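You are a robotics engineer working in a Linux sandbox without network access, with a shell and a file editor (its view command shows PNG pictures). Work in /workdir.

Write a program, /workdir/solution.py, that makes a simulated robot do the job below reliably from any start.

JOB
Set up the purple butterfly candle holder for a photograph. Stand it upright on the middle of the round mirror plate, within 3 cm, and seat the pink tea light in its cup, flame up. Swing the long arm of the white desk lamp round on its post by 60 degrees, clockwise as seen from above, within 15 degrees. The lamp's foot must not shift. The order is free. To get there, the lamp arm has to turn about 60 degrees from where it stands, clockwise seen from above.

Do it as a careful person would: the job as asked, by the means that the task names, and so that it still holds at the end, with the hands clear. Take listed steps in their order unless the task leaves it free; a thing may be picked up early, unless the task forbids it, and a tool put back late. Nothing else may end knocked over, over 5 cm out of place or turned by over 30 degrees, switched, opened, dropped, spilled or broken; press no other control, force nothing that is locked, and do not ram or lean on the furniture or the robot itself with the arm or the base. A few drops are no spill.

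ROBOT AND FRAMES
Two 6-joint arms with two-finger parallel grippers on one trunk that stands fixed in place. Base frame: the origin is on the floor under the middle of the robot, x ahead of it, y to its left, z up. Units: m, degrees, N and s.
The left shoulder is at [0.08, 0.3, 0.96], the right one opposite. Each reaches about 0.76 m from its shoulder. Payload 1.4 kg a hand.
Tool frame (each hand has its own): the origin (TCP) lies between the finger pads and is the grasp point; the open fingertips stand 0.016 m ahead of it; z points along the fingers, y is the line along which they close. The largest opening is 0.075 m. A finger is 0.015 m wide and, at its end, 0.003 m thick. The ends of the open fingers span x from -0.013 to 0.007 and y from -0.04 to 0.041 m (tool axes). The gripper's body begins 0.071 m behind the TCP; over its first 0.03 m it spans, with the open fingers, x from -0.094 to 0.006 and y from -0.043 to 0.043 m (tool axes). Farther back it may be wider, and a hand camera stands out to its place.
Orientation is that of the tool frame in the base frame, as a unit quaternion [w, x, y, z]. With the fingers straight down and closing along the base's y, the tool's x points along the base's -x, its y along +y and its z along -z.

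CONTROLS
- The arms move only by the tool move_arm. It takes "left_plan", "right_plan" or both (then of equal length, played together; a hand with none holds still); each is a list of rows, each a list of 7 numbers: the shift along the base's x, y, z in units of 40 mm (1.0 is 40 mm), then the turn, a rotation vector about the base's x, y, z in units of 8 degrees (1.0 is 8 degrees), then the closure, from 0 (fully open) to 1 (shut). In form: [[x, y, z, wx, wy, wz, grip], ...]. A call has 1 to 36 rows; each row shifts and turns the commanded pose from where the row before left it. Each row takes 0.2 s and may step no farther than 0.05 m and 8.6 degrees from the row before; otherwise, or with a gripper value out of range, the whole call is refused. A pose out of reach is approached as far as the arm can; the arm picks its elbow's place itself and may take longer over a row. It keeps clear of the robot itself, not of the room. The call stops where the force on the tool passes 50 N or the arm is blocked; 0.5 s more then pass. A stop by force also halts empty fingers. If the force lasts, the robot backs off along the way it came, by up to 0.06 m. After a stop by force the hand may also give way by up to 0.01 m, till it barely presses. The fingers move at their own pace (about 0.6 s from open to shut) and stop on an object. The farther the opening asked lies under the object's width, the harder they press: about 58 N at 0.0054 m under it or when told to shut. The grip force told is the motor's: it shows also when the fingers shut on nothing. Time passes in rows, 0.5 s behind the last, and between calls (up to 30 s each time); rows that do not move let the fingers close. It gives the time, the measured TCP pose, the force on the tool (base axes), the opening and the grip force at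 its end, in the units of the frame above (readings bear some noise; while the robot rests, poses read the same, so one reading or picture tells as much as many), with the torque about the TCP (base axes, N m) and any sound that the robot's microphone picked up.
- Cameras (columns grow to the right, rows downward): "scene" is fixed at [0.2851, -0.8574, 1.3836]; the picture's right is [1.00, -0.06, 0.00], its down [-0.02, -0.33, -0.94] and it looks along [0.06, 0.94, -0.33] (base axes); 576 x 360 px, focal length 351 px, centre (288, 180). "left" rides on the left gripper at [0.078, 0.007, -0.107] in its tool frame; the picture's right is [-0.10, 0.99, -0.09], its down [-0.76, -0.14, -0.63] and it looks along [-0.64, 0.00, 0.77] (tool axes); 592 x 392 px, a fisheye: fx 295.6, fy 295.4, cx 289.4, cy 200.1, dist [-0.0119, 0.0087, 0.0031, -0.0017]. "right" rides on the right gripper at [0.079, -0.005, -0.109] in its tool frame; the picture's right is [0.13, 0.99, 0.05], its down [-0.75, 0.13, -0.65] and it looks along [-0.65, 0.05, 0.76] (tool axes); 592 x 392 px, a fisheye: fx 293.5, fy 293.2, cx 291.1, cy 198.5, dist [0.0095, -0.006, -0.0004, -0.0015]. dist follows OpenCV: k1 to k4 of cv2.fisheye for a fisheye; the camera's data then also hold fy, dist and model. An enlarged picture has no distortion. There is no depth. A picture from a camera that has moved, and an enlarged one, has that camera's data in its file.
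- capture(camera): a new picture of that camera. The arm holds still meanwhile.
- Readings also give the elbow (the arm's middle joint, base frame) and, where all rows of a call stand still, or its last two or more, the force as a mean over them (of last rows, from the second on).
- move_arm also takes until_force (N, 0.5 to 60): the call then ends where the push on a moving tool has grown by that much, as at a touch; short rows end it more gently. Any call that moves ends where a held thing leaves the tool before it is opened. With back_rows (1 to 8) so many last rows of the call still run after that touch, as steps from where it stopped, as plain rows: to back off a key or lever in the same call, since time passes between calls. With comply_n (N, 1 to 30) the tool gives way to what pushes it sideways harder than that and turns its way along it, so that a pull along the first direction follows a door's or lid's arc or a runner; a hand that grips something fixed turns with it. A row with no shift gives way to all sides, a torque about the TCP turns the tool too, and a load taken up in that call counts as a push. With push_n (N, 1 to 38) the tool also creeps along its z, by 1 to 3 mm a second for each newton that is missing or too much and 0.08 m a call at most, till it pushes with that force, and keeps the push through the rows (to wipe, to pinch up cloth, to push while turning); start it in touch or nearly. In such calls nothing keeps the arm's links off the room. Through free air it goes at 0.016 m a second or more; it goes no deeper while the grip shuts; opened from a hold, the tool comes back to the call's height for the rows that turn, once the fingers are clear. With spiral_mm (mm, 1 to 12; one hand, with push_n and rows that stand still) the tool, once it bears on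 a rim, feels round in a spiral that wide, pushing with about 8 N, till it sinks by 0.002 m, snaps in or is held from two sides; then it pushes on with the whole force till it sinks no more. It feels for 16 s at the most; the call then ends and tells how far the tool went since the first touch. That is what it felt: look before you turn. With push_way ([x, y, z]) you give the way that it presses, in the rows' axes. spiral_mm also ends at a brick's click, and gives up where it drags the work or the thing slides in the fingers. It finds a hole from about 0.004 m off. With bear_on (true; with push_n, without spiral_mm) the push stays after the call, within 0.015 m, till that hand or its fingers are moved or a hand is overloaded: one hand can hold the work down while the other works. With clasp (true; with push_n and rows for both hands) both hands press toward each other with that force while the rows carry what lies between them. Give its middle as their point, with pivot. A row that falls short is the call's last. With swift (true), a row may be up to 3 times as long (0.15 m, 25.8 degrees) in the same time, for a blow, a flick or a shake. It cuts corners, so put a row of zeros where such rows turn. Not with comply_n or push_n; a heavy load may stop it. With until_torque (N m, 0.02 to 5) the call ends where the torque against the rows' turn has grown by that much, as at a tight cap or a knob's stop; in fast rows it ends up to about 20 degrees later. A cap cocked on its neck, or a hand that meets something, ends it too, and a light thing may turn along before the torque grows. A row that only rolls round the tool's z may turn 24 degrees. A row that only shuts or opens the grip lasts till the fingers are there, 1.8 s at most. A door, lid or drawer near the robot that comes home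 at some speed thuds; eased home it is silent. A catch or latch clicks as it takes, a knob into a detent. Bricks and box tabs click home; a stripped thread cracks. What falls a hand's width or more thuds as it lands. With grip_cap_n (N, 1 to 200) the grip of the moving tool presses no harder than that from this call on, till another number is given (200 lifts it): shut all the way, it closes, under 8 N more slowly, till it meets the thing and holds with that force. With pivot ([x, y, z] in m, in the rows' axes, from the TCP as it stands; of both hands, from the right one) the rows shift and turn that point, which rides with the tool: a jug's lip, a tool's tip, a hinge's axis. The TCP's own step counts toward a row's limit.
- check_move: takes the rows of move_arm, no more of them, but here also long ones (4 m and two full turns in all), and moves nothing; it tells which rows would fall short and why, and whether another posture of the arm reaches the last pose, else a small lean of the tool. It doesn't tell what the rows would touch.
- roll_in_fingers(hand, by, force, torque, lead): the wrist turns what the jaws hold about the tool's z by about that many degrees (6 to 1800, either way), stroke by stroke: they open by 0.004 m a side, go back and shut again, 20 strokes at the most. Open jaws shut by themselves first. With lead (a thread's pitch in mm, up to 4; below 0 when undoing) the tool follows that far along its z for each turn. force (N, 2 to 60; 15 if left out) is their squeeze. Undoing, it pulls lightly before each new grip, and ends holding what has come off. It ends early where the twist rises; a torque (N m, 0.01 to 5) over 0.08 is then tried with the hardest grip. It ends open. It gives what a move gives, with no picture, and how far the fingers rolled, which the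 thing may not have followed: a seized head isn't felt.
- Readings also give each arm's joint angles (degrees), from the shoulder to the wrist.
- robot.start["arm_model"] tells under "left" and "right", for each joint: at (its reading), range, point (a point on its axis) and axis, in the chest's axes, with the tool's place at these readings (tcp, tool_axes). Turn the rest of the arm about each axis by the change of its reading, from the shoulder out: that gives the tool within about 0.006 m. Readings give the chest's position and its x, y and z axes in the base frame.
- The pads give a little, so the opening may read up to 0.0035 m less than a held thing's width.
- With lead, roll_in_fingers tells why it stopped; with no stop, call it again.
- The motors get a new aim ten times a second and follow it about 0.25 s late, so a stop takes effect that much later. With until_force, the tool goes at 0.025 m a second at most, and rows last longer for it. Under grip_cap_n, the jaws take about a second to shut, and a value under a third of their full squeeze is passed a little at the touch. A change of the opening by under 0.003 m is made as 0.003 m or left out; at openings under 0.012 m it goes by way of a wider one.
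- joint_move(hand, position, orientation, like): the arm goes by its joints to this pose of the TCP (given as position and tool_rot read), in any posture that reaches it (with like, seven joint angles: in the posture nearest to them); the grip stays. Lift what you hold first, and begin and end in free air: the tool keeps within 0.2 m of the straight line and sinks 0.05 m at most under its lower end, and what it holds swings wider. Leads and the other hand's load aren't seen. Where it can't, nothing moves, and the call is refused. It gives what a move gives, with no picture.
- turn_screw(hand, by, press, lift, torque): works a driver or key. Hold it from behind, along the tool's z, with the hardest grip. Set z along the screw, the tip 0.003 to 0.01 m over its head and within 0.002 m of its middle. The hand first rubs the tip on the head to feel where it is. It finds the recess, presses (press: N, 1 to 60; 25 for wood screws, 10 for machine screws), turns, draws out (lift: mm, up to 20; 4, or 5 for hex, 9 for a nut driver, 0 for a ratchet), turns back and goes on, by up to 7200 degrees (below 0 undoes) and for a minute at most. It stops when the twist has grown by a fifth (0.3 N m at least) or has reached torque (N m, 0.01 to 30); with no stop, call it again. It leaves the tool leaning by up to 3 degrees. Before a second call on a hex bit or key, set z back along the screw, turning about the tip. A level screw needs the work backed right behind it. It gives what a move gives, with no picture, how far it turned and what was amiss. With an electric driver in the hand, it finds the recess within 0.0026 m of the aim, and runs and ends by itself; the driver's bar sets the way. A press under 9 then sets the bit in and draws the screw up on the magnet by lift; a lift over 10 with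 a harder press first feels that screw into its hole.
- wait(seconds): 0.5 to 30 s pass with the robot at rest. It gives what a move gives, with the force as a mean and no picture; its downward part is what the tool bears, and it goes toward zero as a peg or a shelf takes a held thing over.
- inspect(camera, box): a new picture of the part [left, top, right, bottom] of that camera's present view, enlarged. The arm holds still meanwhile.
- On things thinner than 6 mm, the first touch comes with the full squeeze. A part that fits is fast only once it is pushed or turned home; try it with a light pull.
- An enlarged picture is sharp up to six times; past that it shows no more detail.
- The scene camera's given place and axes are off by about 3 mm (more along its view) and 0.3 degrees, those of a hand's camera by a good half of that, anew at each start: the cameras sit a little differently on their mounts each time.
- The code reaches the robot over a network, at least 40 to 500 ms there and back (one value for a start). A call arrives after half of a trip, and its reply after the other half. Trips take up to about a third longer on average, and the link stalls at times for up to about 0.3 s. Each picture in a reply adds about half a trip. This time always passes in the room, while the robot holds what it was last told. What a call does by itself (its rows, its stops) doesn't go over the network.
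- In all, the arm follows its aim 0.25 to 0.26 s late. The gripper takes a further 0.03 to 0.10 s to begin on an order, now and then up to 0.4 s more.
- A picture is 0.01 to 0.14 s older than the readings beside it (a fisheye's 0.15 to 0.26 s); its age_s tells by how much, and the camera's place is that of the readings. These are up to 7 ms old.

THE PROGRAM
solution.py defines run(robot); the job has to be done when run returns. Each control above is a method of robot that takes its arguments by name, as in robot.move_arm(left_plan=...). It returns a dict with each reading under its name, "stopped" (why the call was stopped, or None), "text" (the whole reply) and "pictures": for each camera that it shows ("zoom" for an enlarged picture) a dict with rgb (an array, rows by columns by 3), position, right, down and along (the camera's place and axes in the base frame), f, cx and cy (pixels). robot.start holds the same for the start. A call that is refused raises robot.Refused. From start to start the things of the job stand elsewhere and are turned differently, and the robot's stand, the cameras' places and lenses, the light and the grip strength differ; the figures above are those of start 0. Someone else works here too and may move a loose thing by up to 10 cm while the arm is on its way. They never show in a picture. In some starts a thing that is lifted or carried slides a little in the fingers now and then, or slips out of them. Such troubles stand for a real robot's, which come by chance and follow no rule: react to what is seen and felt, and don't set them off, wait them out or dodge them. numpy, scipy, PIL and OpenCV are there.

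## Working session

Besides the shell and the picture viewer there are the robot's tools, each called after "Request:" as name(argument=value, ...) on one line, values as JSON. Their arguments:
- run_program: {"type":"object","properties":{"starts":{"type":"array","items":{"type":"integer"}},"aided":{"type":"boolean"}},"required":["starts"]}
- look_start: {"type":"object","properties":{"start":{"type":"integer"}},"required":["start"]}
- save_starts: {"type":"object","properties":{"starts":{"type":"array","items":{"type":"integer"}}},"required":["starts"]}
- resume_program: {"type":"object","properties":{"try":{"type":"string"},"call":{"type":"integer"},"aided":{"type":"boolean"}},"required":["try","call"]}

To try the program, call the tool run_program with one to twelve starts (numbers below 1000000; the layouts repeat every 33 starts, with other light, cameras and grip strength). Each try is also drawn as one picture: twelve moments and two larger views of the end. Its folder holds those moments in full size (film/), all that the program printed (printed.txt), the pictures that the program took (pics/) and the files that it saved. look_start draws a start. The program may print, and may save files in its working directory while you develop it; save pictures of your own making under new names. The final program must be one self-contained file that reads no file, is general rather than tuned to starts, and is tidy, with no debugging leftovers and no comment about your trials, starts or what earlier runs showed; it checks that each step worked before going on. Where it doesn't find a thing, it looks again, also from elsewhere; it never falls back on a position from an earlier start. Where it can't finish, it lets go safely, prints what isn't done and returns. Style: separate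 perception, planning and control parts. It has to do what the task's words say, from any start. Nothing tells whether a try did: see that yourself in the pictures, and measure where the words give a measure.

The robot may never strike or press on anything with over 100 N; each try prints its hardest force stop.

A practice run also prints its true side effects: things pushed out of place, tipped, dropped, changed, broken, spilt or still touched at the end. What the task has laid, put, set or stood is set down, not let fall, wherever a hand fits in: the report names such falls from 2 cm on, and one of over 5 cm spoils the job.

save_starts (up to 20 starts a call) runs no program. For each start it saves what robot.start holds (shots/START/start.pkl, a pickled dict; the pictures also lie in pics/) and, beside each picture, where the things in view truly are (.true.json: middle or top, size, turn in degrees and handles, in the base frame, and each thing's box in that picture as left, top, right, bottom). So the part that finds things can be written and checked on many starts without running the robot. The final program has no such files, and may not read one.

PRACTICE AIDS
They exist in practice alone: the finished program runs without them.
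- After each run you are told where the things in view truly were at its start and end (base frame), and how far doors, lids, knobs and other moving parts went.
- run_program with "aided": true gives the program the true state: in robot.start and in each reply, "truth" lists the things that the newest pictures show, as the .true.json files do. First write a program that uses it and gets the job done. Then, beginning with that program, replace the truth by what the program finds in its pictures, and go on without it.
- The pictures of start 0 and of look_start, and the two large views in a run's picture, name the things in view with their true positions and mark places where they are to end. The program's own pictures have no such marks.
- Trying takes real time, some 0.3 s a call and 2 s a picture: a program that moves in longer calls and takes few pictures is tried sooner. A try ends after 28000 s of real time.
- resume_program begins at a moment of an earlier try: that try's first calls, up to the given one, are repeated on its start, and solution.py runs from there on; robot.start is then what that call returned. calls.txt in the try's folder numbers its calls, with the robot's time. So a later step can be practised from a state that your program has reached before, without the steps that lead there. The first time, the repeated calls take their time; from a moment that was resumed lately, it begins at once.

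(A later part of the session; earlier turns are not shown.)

```bash
cd /workdir && ls && wc -l src/*.py solution.py && cat src/90_job.py
```

```text
build.sh
dev
pics
runs
shots
solution.py
src
start0
   120 src/10_base.py
    99 src/20_shapes.py
   245 src/30_perception.py
   231 src/35_search.py
    67 src/50_kin.py
   294 src/55_plan.py
   122 src/70_control.py
   362 src/90_job.py
  1603 solution.py
  3143 total
# ======================================================================================
# The job
# ======================================================================================

SWING = -60.0
ATTEMPTS = 4
SHAPES = {"holder": HOLDER, "mirror": MIRROR, "light": LIGHT}
FINDERS = {"holder": find_holder, "light": find_light, "mirror": find_mirror}
TRACKERS = {"holder": track_holder, "mirror": track_mirror, "light": track_light}


class Job:
    def __init__(self, robot):
        self.robot = robot
        chest = make_pose(robot.start["chest position"], np.array(robot.start["chest axes"]).T)
        kinematics = {name: Kinematics(robot.start["arm_model"][name], chest) for name in ("left", "right")}
        self.calibration = Calibration(kinematics, {name: reading_of(robot.start, name) for name in kinematics})
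        self.arms = {name: Arm(robot, name, self.calibration) for name in kinematics}
        self.things = {"platform": chest}
        self.spaces = {name: Space(arm.kinematics, self.things) for name, arm in self.arms.items()}
        self.done = set()
        self.in_hand = None
        self.lamp_goal = None

    # ---- moving about

    def other(self, arm):
        return self.arms["left" if arm.name == "right" else "right"]

    def travel(self, arm, goal, speed=FAST, load=None):
        """Go to a pose by a free way; with a load, by a level one."""
        other = self.other(arm)
        space = replace(self.spaces[arm.name], other_arm=body_balls(other.pose[None], other.kinematics.solve([other.pose])[1]))
        if load:
            space = space.carrying(load, self.in_hand)
        way, cost = space.route(arm.pose, goal, level=bool(load))
        if cost > max(2 * IMPOSSIBLE, space.cost([arm.pose])[0]):
            raise Setback(f"the {arm.name} arm finds no free way")
        arm.follow(way, speed)

    def station(self, arm, ahead, aside, yaw=0.0, lean=-3.0):
        """A pose well above the desk; `aside` and `yaw` count outward for either arm."""
        side = np.sign(arm.kinematics.base[1])
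        return hand_pose([ahead, side * aside, arm.kinematics.base[2] + 0.04], side * yaw, lean)

    def park(self, arm):
        goal = self.station(arm, 0.24, 0.34)
        if distance(arm.pose, goal) > 0.02:
            self.travel(arm, goal)

    # ---- looking

    @property
    def desk(self):
        return self.calibration.desk

    def footing(self, name, pose):
        """How far above the desk a thing stands at this pose."""
        on_mirror = name != "mirror" and "mirror" in self.things and distance(pose, self.things["mirror"]) < MIRROR_RADIUS
        return MIRROR_HEIGHT * on_mirror

    def note(self, arm, name, seen):
        """Take in that a hand sees a thing standing at this pose."""
        footing = self.footing(name, seen)
        self.things[name] = raised(levelled(arm.learn(name, raised(seen, -footing))), footing)

    def survey(self):
        """Find everything afresh, from as many stations as it takes."""
        nearest = {}
        for name in FINDERS:
            self.calibration.forget(name)
        for station in ((0.25, 0.17), (0.22, 0.34), (0.36, 0.2, -20, -15), (0.36, 0.34, 10, -15)):
            for arm in self.arms.values():
                self.travel(arm, self.station(arm, *station))
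            for arm in self.arms.values():
                view = arm.view()
                for name, find in FINDERS.items():
                    if fit := find(view, self.desk):
                        view.hide(SHAPES[name], fit.pose, 0.002)
                        self.note(arm, name, fit.pose)
                        sighting = distance(fit.pose, view.pose), yaw_of(self.things[name])
                        nearest[name] = min(sighting, nearest.get(name, sighting))
            if len(nearest) == len(FINDERS):
                break
        for name in FINDERS:
            self.things.pop(name, None)
            if name in nearest:
                self.things[name] = make_pose(self.calibration.place_of(name), yaw=nearest[name][1])
        self.locate_glue_gun()
        self.find_lamp(self.scene_view())

    def locate_glue_gun(self):
        gun = find_glue_gun([view for arm in self.arms.values() for view, *_ in arm.glimpses], self.desk)
        if gun is not None:
            self.things["glue gun"] = gun

    def need(self, name):
        if name not in self.things:
            raise Setback(f"the {name} isn't found")
        return self.things[name]

    def measure(self, arm, name, expected):
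        """A thing's pose by a close look with this hand, or None if it isn't near where it is expected."""
        shape = SHAPES[name]
        view = arm.close_view(place(expected, 1.15 * shape.points))
        fit = TRACKERS[name](view, [expected])
        return fit.pose if fit else None

    def locate(self, arm, name, search=True):
        """Measure a standing thing anew. Gives how far it is from where it was thought to be."""
        before = guess = self.things[name]
        if search:
            fit = FINDERS[name](arm.view(), self.desk + self.footing(name, before))
            guess = fit.pose if fit else before
        pose = self.measure(arm, name, guess)
        if pose is None or tilt_of(pose) > 12:
            raise Setback(f"the {name} isn't where it was")
        self.note(arm, name, pose)
        return distance(before, self.things[name])

    def scene_view(self):
        return View(self.robot.capture(camera="scene")["pictures"]["scene"])

    def find_lamp(self, view):
        rough = spot_lamp(view, self.desk)
        picture = enlarge(self.robot, "scene", view, place(rough, LAMP.points))
        fit = picture and measure_lamp(View(picture), rough)
        if not fit:
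            raise Setback("the lamp isn't found")
        self.things["lamp"] = levelled(fit.pose)

    # ---- the lamp

    def face_lamp(self, arm, sweep):
        """Bring a hand in front of the lamp's head, and measure the lamp from there."""
        lamp = self.things["lamp"]
        self.travel(arm, sweep.hand(lamp, LOOK_GAP))
        fit = track_lamp(arm.close_view(place(lamp, AROUND_LAMP_ARM)), lamp)
        if fit is None:
            raise Setback("the lamp's head isn't where it was")
        end = make_pose([HEAD_END, 0, ARM_HEIGHT])
        self.things["lamp"] = levelled(fit.pose @ end) @ inverse(end)
        return self.things["lamp"]

    def push_lamp(self, sweep):
        """Straddle the head's end with open fingers and take it round the post."""
        arm = self.arms[sweep.arm]
        self.park(self.other(arm))
        arm.set_opening(OPEN)
        lamp = self.face_lamp(arm, sweep)
        arm.settle(sweep.hand(lamp, ENTRY_GAP), 0.004)
        try:
            arm.settle(sweep.hand(lamp), 0.006)
            arm.follow([sweep.hand(turned(lamp, angle)) for angle in np.linspace(0, sweep.angle, 16)[1:]], STEADY)
            self.things["lamp"] = turned(lamp, sweep.angle - np.sign(sweep.angle) * FORK_PLAY)
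            arm.follow([sweep.hand(self.things["lamp"])], STEADY)
        finally:
            arm.follow([moved(arm.pose, LOOK_GAP * heading(bearing((arm.pose - lamp)[:3, 3])))], STEADY)
        self.park(arm)

    def swing_lamp(self):
        if self.lamp_goal is None:
            self.lamp_goal = turned(self.need("lamp"), SWING)
        for _ in range(5):
            missing = wrap(yaw_of(self.lamp_goal) - yaw_of(self.need("lamp")))
            print('   lamp missing', missing, distance(self.lamp_goal, self.things["lamp"]))
            if abs(missing) < 7:
                self.done.add("lamp")
                return
            sweep = plan_sweep(self.spaces, self.things["lamp"], missing + np.sign(missing) * FORK_PLAY)
            if sweep is None:
                raise Setback("the lamp's head is out of reach")
            self.push_lamp(sweep)
            self.find_lamp(self.scene_view())

    # ---- the holder and the tea light

    def hover(self, arm, reach, point):
        self.park(self.other(arm))
        self.travel(arm, reach.above(point))

    def approach(self, name, planner):
        """Hover over a thing as planned, and plan anew if it turns out to stand elsewhere."""
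        for _ in range(4):
            plan = planner(self.spaces, self.things) or plan_handover(self.spaces, self.things, name)
            if plan is None:
                raise Setback(f"the {name} is out of reach")
            self.hover(self.arms[plan.arm], plan.pick, place(self.things[name], GRIPS[name].point))
            shift = self.locate(self.arms[plan.arm], name)
            self.locate_glue_gun()
            if shift < 0.01:
                return self.arms[plan.arm], plan
        raise Setback(f"the {name} doesn't stay in its place")

    @contextmanager
    def holding(self, arm, name, reach):
        """Take a thing and lift it; afterwards let go and rise. After a setback it is first put back."""
        grip, grasp = GRIPS[name], None
        arm.set_opening(grip.width + 0.02)
        try:
            ready = reach.at(place(self.things[name], grip.point) + 0.022 * UP)
            halfway = blend(arm.pose, ready, 0.4)
            halfway[:2, 3] = ready[:2, 3]
            arm.follow([halfway, ready], STEADY)
            if self.locate(arm, name, search=False) > 0.012:
                raise Setback(f"the {name} has been moved")
            grasp = reach.at(place(self.things[name], grip.point))
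            arm.follow([raised(grasp, 0.018), raised(grasp, 0.004)], SLOW)
            arm.trim(grasp, 0.0015)
            arm.set_opening(0)
            if not arm.holds(grip.width):
                raise Setback(f"the fingers missed the {name}")
            self.in_hand = inverse(arm.pose) @ self.things[name]
            self.calibration.forget(name)
            arm.settle(raised(grasp, grip.lift), 0.004)
            self.check_hold(arm, name)
            yield
        except Setback:
            if arm.holds(grip.width):
                self.carry(arm, name, grasp)
                arm.settle(grasp, 0.004)
            raise
        finally:
            arm.set_opening(grip.width + 0.014)
            above = replace(reach, yaw=yaw_of(arm.pose) + 180).above(place(arm.pose, PINCH))
            halfway = blend(arm.pose, above, 0.6)
            halfway[:2, 3] = arm.pose[:2, 3]
            arm.follow([raised(arm.pose, 0.025), halfway, above], STEADY)

    def check_hold(self, arm, name):
        """Measure anew how the thing lies in the hand."""
        pose = self.measure(arm, name, arm.pose @ self.in_hand) if arm.opening > GRIPS[name].width / 2 else None
        if pose is None:
            raise Setback(f"the {name} has slipped")
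        self.in_hand = inverse(arm.pose) @ pose

    def carry(self, arm, name, goal):
        """Take the held thing to above a pose of the hand, low over the desk."""
        lift = self.desk + GRIPS[name].lift - (arm.pose @ self.in_hand)[2, 3]
        if lift > 0.005:
            arm.settle(raised(arm.pose, lift), 0.004)
        self.travel(arm, raised(goal, arm.pose[2, 3] - goal[2, 3]), STEADY, load=name)

    def locate_mirror(self, arm, holder):
        """Measure the mirror anew, round the holder at this pose. Tells whether enough of its rim shows."""
        view = arm.view()
        view.hide(HOLDER, holder, 0.002)
        fit = find_mirror(view, self.desk) or track_mirror(view, [self.things["mirror"]])
        if fit:
            self.note(arm, "mirror", fit.pose)
        return fit is not None

    def review(self, arm):
        """From above the cup, see whether the holder stands on the mirror's middle and the tea light is seated."""
        self.done -= {"holder", "light"}
        self.locate(arm, "holder")
        holder = self.things["holder"]
        if self.locate_mirror(arm, holder) and distance(holder, self.things["mirror"]) < 0.018:
            self.done.add("holder")
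        seat = seat_of(holder)
        fit = track_light(arm.close_view(place(seat, 1.3 * LIGHT.points)), [seat], shape=SEATED_LIGHT)
        if fit:
            print('   seat', (1000 * (fit.pose - seat)[:3, 3]).round(1), tilt_of(fit.pose))
        if fit and tilt_of(fit.pose) < 8 and distance(fit.pose, seat) < 0.006:
            self.done.add("light")

    def set_down(self, arm, name, goal):
        """Stand the held thing at a pose; one on the mirror is corrected by sight."""
        on_mirror = distance(goal, self.things["mirror"]) < MIRROR_RADIUS
        self.carry(arm, name, goal @ inverse(self.in_hand))
        self.check_hold(arm, name)
        arm.settle(raised(goal, 0.01) @ inverse(self.in_hand), 0.004)
        if on_mirror and self.locate_mirror(arm, arm.pose @ self.in_hand):
            if distance(goal, self.things["mirror"]) > 0.04:
                raise Setback("the mirror has been moved")
            goal = moved(goal, (self.things["mirror"] - goal)[:3, 3] * [1, 1, 0])
            arm.trim(raised(goal, 0.008) @ inverse(self.in_hand), 0.004)
        arm.trim(goal @ inverse(self.in_hand), 0.002, tries=3)
        self.things[name] = levelled(arm.pose @ self.in_hand)

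    def stand_holder(self):
        self.need("holder"), self.need("mirror")
        if plan := plan_holder(self.spaces, self.things):
            self.hover(self.arms[plan.arm], plan.put, plan.goal[:3, 3])
            self.locate_mirror(self.arms[plan.arm], self.things["holder"])
        arm, plan = self.approach("holder", plan_holder)
        with self.holding(arm, "holder", plan.pick):
            self.set_down(arm, "holder", plan.goal)
        self.review(arm)

    def lower_into_cup(self, arm):
        """Lower the held tea light, keeping it over the cup's middle by sight. Tells whether it went in."""
        steps_inside = 0
        for _ in range(20):
            light, holder = arm.pose @ self.in_hand, self.things["holder"]
            view = arm.close_view(np.vstack([place(holder, 1.15 * HOLDER.solids[0]), place(light, FLAME.points)]))
            slid = flame_offset(view, light)
            view.hide(LIGHT, light, 0.001)
            fit = fit_outline(HOLDER, view, holder, 0.005, tilt=0.5)
            off = light[:3, 3] - place(fit.pose, [CUP_X, 0, CUP_RIM])
            print('   off', (1000 * off).round(1), 'free %.1f slid %.1f sup %.2f len %.2f' % (1000 * place(inverse(self.in_hand), fingertips_shape(arm.opening).points)[:, 2].min(), 1000 * slid, fit.support, fit.length))
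            if slid > 0.0015 or fit.support < 0.4:
                return False
            self.things["holder"] = levelled(fit.pose)
            steps_inside = steps_inside + 1 if off[2] < -0.0032 else 0
            if off[2] < -0.0055 or steps_inside == 3:
                return True
            centred = np.linalg.norm(off[:2]) < 0.001 or steps_inside > 0
            arm.nudge([-off[0], -off[1], -np.clip(off[2] - 0.002, 0.0025 * centred, 0.005)])
        return False

    def insert(self, arm, reach):
        """Bring the held tea light to the front of the cup, over it, and into it."""
        def over_cup(height, ahead=0.0):
            point = place(self.things["holder"], [CUP_X + ahead, 0, CUP_RIM + height])
            return make_pose(point, yaw=reach.yaw - yaw_of(inverse(self.in_hand)) + 180) @ inverse(self.in_hand)

        self.carry(arm, "light", over_cup(0, BEFORE_CUP))
        for _ in range(3):
            self.check_hold(arm, "light")
            if self.locate(arm, "holder") > 0.04:
                raise Setback("the holder has been moved")
            arm.follow([over_cup(0.018, 0.035), arm.nudged(over_cup(0), 0.015 * UP)], STEADY)
            if self.lower_into_cup(arm):
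                del self.things["light"]
                self.calibration.forget("holder")
                return
            arm.follow([over_cup(0.025), over_cup(0.02, BEFORE_CUP)], STEADY)
        raise Setback("the tea light doesn't go into the cup")

    def seat_light(self):
        self.need("holder"), self.need("light")
        arm, plan = self.approach("light", plan_light)
        with self.holding(arm, "light", plan.pick):
            if distance(plan.goal, self.things["holder"]) > DISC_RADIUS:
                return self.set_down(arm, "light", plan.goal)
            self.insert(arm, plan.put)
        self.review(arm)

    def work(self):
        for arm in self.arms.values():
            arm.follow([raised(arm.pose, 0.1)], FAST)
            arm.align_camera()
        steps = {"lamp": self.swing_lamp, "holder": self.stand_holder, "light": self.seat_light}
        tries, informed = dict.fromkeys(steps, 0), False
        while pending := [part for part in steps if part not in self.done and tries[part] < ATTEMPTS]:
            tries[pending[0]] += 1
            try:
                if not informed:
                    self.survey()
                steps[pending[0]]()
                informed = pending[0] in self.done
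            except Setback as setback:
                print(f"Setback: {setback}.")
                informed = False
        for arm in self.arms.values():
            self.park(arm)
        print("Not done:", set(steps) - self.done)


def run(robot):
    Job(robot).work()
```

```bash
cd /workdir && cat src/70_control.py src/10_base.py && cat build.sh dev/tail.py dev/res.py
```

```text
# ======================================================================================
# Control
# ======================================================================================

ROW_TIME, ROW_SHIFT, ROW_TURN, MAX_ROWS = 0.2, 0.04, 8.0, 36
FAST, STEADY, SLOW = 0.18, 0.08, 0.03
PAD_GIVE = 0.005


class Setback(Exception):
    """A step didn't work; the job goes on from a fresh look at everything."""


def enlarge(robot, camera, view, points):
    """An enlarged picture of the part of a view that holds these points, or None if it doesn't show them."""
    pixels = view.project(points)
    low, high = np.clip([pixels.min(axis=0) - 20, pixels.max(axis=0) + 20], 0, view.size).astype(int)
    if (high - low).min() < 30:
        return None
    return robot.inspect(camera=camera, box=[*low.tolist(), *high.tolist()])["pictures"]["zoom"]


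def reading_of(reply, arm):
    w, x, y, z = reply[f"{arm}_tool_rot"]
    return make_pose(reply[f"{arm}_position"], Rotation.from_quat([x, y, z, w]).as_matrix())


class Arm:
    """One arm with its hand's camera. Its poses are true ones: the readings, corrected by the calibration."""

    def __init__(self, robot, name, calibration):
        self.robot, self.name = robot, name
        self.calibration, self.kinematics = calibration, calibration.kinematics[name]
        self.closure = 0.0
        self._read(robot.start)
        self.camera = View(robot.start["pictures"][name])
        self.camera.pose = inverse(self.reading) @ self.camera.pose
        self.camera_shift = np.zeros(3)
        self.glimpses = []

    def _read(self, reply):
        self.reading, self.opening = reading_of(reply, self.name), reply[f"{self.name}_width"]

    @property
    def pose(self):
        return self.calibration.true_pose(self.name, self.reading)

    def _play(self, rows, **options):
        for first in range(0, len(rows), MAX_ROWS):
            plan = [[*map(float, row), self.closure] for row in rows[first:first + MAX_ROWS]]
            reply = self.robot.move_arm(**{f"{self.name}_plan": plan}, **options)
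            self._read(reply)
            if reply["stopped"]:
                raise Setback(f"the {self.name} arm stopped: {reply['stopped']}")

    def follow(self, poses, speed):
        """Move through the poses. Steps count from the readings, so the joints' give is made up for."""
        rows, last = [], self.reading
        for pose in (self.calibration.reading_at(self.name, pose) for pose in poses):
            shift, rotation = pose[:3, 3] - last[:3, 3], turn_between(last, pose)
            count = int(max(np.linalg.norm(shift) / (speed * ROW_TIME), np.linalg.norm(rotation) / ROW_TURN)) + 1
            rows += [np.r_[shift / ROW_SHIFT, rotation / ROW_TURN] / count] * count
            last = pose
        self._play(rows + [np.zeros(6)])

    def nudged(self, pose, shift):
        """The pose shifted by the base joint, the elbow and the wrist alone, which tips it a little."""
        pivots, axes = (part[[0, 2, 3]] for part in self.kinematics.joint_axes(pose))
        angles = np.linalg.solve(np.cross(axes, pose[:3, 3] - pivots).T, shift)
        return moved(pose, shift, np.degrees(angles @ axes))

    def nudge(self, shift):
        """Shift the tool by some millimetres. The shoulder, which sticks the most, takes no part."""
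        self.follow([self.nudged(self.pose, shift)], SLOW)

    def trim(self, pose, tolerance, tries=5):
        """Take out what the joints' friction has left of the way to a pose."""
        for _ in range(tries):
            if distance(self.pose, pose) < tolerance:
                break
            self.nudge((pose - self.pose)[:3, 3])

    def settle(self, pose, tolerance):
        self.follow([pose], STEADY)
        self.trim(pose, tolerance)

    def set_opening(self, width, force=25):
        self.closure = float(np.clip(1 - width / OPEN, 0, 1))
        self._play([np.zeros(6)] * 3, grip_cap_n=force)

    def holds(self, width):
        """Whether the shut fingers have come to rest on something of this width."""
        self._play([np.zeros(6)])
        return self.closure == 1 and abs(self.opening - width) < PAD_GIVE

    def _view(self, picture):
        view = View(picture)
        view.pose = self.pose @ make_pose(self.camera_shift) @ inverse(self.reading) @ view.pose
        view.hide(hand_shape(self.opening + PAD_GIVE * (self.closure == 1)), self.pose, 0.0012)
        return view

    def view(self):
        view = self._view(self.robot.capture(camera=self.name)["pictures"][self.name])
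        self.glimpses = self.glimpses[-4:] + [(view, self.reading, inverse(self.pose) @ view.pose)]
        return view

    def learn(self, name, seen):
        """Improve the calibration by a thing just seen on the desk. Gives its pose as it appears afterwards."""
        seen = self.calibration.learn(self.name, self.reading, name, seen)
        for view, reading, mount in self.glimpses:
            view.pose = self.calibration.true_pose(self.name, reading) @ mount
        return seen

    def close_view(self, points):
        picture = enlarge(self.robot, self.name, self.camera, place(inverse(self.pose), points))
        return self._view(picture) if picture else self.view()

    def align_camera(self):
        view = View(self.robot.capture(camera=self.name)["pictures"][self.name])
        self.camera_shift = camera_shift(view, self.reading, self.opening)


"""Set up the butterfly candle holder on the mirror, seat the tea light, swing the lamp's arm.

The parts, in order: geometry and shapes, perception, planning, control, the job.
Poses are 4 x 4 matrices in the base frame; lengths are in metres and angles in degrees.
"""
import itertools
from contextlib import contextmanager
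from dataclasses import dataclass, replace

import cv2
import numpy as np
from scipy.spatial.distance import cdist
from scipy.spatial.transform import Rotation

# ======================================================================================
# Geometry
# ======================================================================================

UP = np.array([0.0, 0.0, 1.0])


def unit(v):
    return v / (np.linalg.norm(v, axis=-1, keepdims=True) + 1e-12)


def wrap(angle):
    return (angle + 180.0) % 360.0 - 180.0


def turn(rotvec):
    return cv2.Rodrigues(np.radians(np.asarray(rotvec, float)))[0]


def turn_between(start, end):
    """The rotation vector, in base axes, that takes one pose's orientation to another's."""
    return Rotation.from_matrix(end[:3, :3] @ start[:3, :3].T).as_rotvec(degrees=True)


def make_pose(position=(0, 0, 0), rotation=None, yaw=0.0):
    pose = np.eye(4)
    pose[:3, :3] = turn([0, 0, yaw]) if rotation is None else rotation
    pose[:3, 3] = position
    return pose


def inverse(pose):
    return make_pose(-pose[:3, :3].T @ pose[:3, 3], pose[:3, :3].T)


def place(pose, points):
    return np.asarray(points, float) @ pose[:3, :3].T + pose[:3, 3]


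def place_each(poses, points):
    return np.einsum("nij,kj->nki", poses[:, :3, :3], points) + poses[:, None, :3, 3]


def moved(pose, shift=(0, 0, 0), rotvec=(0, 0, 0)):
    """The pose shifted, and turned about its own origin, in base axes."""
    return make_pose(pose[:3, 3] + shift, turn(rotvec) @ pose[:3, :3])


def blend(start, end, part):
    return moved(start, part * (end[:3, 3] - start[:3, 3]), part * turn_between(start, end))


def bearing(v):
    return np.degrees(np.arctan2(v[1], v[0]))


def heading(angle):
    return np.array([np.cos(np.radians(angle)), np.sin(np.radians(angle)), 0.0])


def tilt_of(pose):
    return np.degrees(np.arccos(np.clip(pose[2, 2], -1, 1)))


def yaw_of(pose):
    return bearing(pose[:3, 0])


def levelled(pose):
    return make_pose(pose[:3, 3], yaw=yaw_of(pose))


def raised(pose, height):
    return moved(pose, height * UP)


def distance(first, second):
    return np.linalg.norm(first[:3, 3] - second[:3, 3])


def ring(radius, z, x=0.0, count=72):
    a = np.linspace(0, 2 * np.pi, count, endpoint=False)
    return np.c_[x + radius * np.cos(a), radius * np.sin(a), np.full(count, z)]


def cylinder(radius, bottom, top, x=0.0):
    return np.vstack([ring(radius, bottom, x), ring(radius, top, x)])


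def box(x, y, z):
    return np.array(list(itertools.product(x, y, z)), float)


def rounded_box(x, y, z, radius):
    corners = box(*np.add([x, y, z], [radius, -radius]))
    return (corners[:, None] + radius * unit(box(*[(-1, 0, 1)] * 3))).reshape(-1, 3)


def resample(loop, spacing):
    """Evenly spaced points on a closed line."""
    closed = np.vstack([loop, loop[:1]])
    length = np.r_[0, np.cumsum(np.linalg.norm(np.diff(closed, axis=0), axis=1))]
    at = np.linspace(0, length[-1], max(8, int(length[-1] / spacing)), endpoint=False)
    return np.stack([np.interp(at, length, column) for column in closed.T], axis=1)


#!/bin/sh
cd /workdir
if [ "$1" = final ]; then cat src/*.py > solution.py; else cat src/*.py dev/tail.py $1 > solution.py; fi
python -c "import solution" && rm -rf __pycache__


# ---- development logging
import pickle, sys, traceback, time
np.set_printoptions(suppress=True, linewidth=200, precision=3)
_LOG = []; _TXT = []; _S = dict(truth={}, clock=0, job=None)
def _note(*a): _TXT.append('%5.0f ' % _S['clock'] + ' '.join(str(x) for x in a))
def _pp(p): return '%s yaw %.1f tilt %.1f' % ((1000 * p[:3, 3]).round(1), yaw_of(p), tilt_of(p))
class _Proxy:
    def __init__(self, robot): self._r = robot; self.start = robot.start; self.Refused = robot.Refused; self._last = robot.start; self._n = 0
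    def __getattr__(self, name):
        def call(**k):
            r = getattr(self._r, name)(**k); self._n += 1
            _S['clock'] = r.get('clock', _S['clock'])
            for t in r.get('truth') or []: _S['truth'] = {**_S['truth'], t['name']: t}
            if 'left_position' in r: self._last = r
            who = '>'.join(f.name for f in traceback.extract_stack()[:-1] if f.filename == __file__ and f.name[0] != '_' and f.name not in ('run', 'work', 'call', 'wrapped'))
            if name == 'move_arm':
                h = 'left' if 'left_plan' in k else 'right'
                extra = [l for l in r['text'].splitlines() if not l.startswith(('left_', 'right_', 'clock', 'chest', 'left joints', 'right joints'))]
                _note('#%d' % self._n, h[0], who, len(k[h + '_plan']), np.round(r[h + '_position'], 4) * 1000, 'F', r[h + '_contact_force'], 'w', r[h + '_width'], r[h + '_grasp_force'], r['stopped'] or '', *extra)
            for cam, pic in (r.get('pictures') or {}).items():
                pic['index'] = len(_LOG); _note('#%d' % self._n, 'pic', len(_LOG), k, who)
                _LOG.append(dict(cam=k.get('camera'), tag=who, box=k.get('box'), pic=pic, read={a: b for a, b in self._last.items() if a not in ('pictures', 'text', 'truth')}, truth=_S['truth'], calls=[]))
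            return r
        return call
_init = View.__init__
def _vinit(self, picture): _init(self, picture); self.index = picture.get('index')
View.__init__ = _vinit
def _wrap(name):
    fn = globals()[name]
    def wrapped(view, *a, **k):
        _S['depth'] = _S.get('depth', 0) + 1; t = time.time()
        try: r = fn(view, *a, **k)
        finally: _S['depth'] -= 1
        if _S['depth'] == 0:
            _note('    ', name, view.index, '%.1fs' % (time.time() - t), 'None' if r is None else '%s sup %.2f len %.2f' % (_pp(r.pose), r.support, r.length) if isinstance(r, Fit) else _pp(r) if np.shape(r) == (4, 4) else r)
            ok = lambda x: not isinstance(x, Shape)
            _LOG[view.index]['calls'].append(dict(name=name, pose=view.pose.copy(), hidden=np.packbits(view.hidden), args=[x for x in a if ok(x)], kw={n: x for n, x in k.items() if ok(x)}, result=r.pose if isinstance(r, Fit) else r))
        return r
    globals()[name] = wrapped
    for table in (FINDERS, TRACKERS):
        for key in table:
            if table[key] is fn: table[key] = wrapped
for _n in [n for n in list(globals()) if n.startswith(('track_', 'find_', 'spot_', 'measure_', 'camera_shift')) and n not in ('find_glue_gun', 'find_edges')]: _wrap(_n)
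def _wrap2(name):
    fn = globals()[name]
    def wrapped(*a, **k):
        r = fn(*a, **k); _note('    ', name, _pp(r) if np.shape(r) == (4, 4) else '%s lean %d yaws %.0f %.0f hover %d cost %.1f goal %s' % (r.arm, r.pick.lean, r.pick.yaw, r.put.yaw, r.pick.hover_lean, r.cost, _pp(r.goal)) if isinstance(r, Transfer) else r); return r
    globals()[name] = wrapped
for _n in ('plan_holder', 'plan_light', 'plan_handover', 'plan_sweep', 'find_glue_gun'): _wrap2(_n)
_print = print
def _truth():
    T = _S['truth']
    if 'pink battery tea light' not in T or 'plain holder cup' not in T: return ''
    l = T['pink battery tea light']; return 'TRUE %s tilt %s' % ((1000 * (np.array(l['centre']) - T['plain holder cup']['top']) - [0, 0, 18.6 + 14]).round(1), l.get('tilt'))
def print(*a): _note('PRINT', *a, _truth()); (_print(*a) if not str(a[0]).startswith(' ') else None)
_run = run
def run(robot):
    try: _run(_Proxy(robot))
    except Exception: print(traceback.format_exc()[-700:])
    finally:
        pickle.dump(_LOG, open('log.pkl', 'wb')); open('trace.txt', 'w').write('\n'.join(_TXT).replace('np.float64', '') + '\n')
"""summary of runs: python dev/res.py 018"""
import glob,sys,pickle,re,numpy as np
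for pre in sys.argv[1:]:
  for d in sorted(glob.glob(f'/workdir/runs/{pre}_*'),key=lambda d:int(d.split('start')[1])):
    t=open(d+'/trace.txt').read(); L=pickle.load(open(d+'/log.pkl','rb')); o=d.split('/')[-1]
    A=[e['truth']['lamp arm'] for e in L if 'lamp arm' in e['truth']]
    if A:
        T=L[-1]['truth']; g=lambda n:np.array(T[n].get('centre',T[n].get('top')))
        fo=lambda a:np.degrees(np.arctan2(*(np.array(a['handles'][0])-a['pivot'])[1::-1]))%360-a['now']
        o+=' lamp %.0f foot %.0fmm %.1fdeg H-M %.0f L-C %s'%(A[-1]['now']-50,1000*np.linalg.norm(np.subtract(A[-1]['pivot'],A[0]['pivot'])),fo(A[-1])-fo(A[0]),1000*np.linalg.norm((g('plain butterfly candle holder')-g('mirror candle plate'))[:2]),(1000*(g('pink battery tea light')-g('plain holder cup'))).round())
    F=[np.linalg.norm(eval(m)) for m in re.findall(r' F (\[[^\]]*\])',t)]
    print(o,'steps',t.count(' off '),'Fmax %.0f'%max(F),'oor',t.count('hand out of reach'),'None:',' '.join(re.findall(r'((?:track|measure)_\w+ \d+) \S+ None',t)),*re.findall(r'seat (\[[^\]]*\] \d+\.\d)',t))
```

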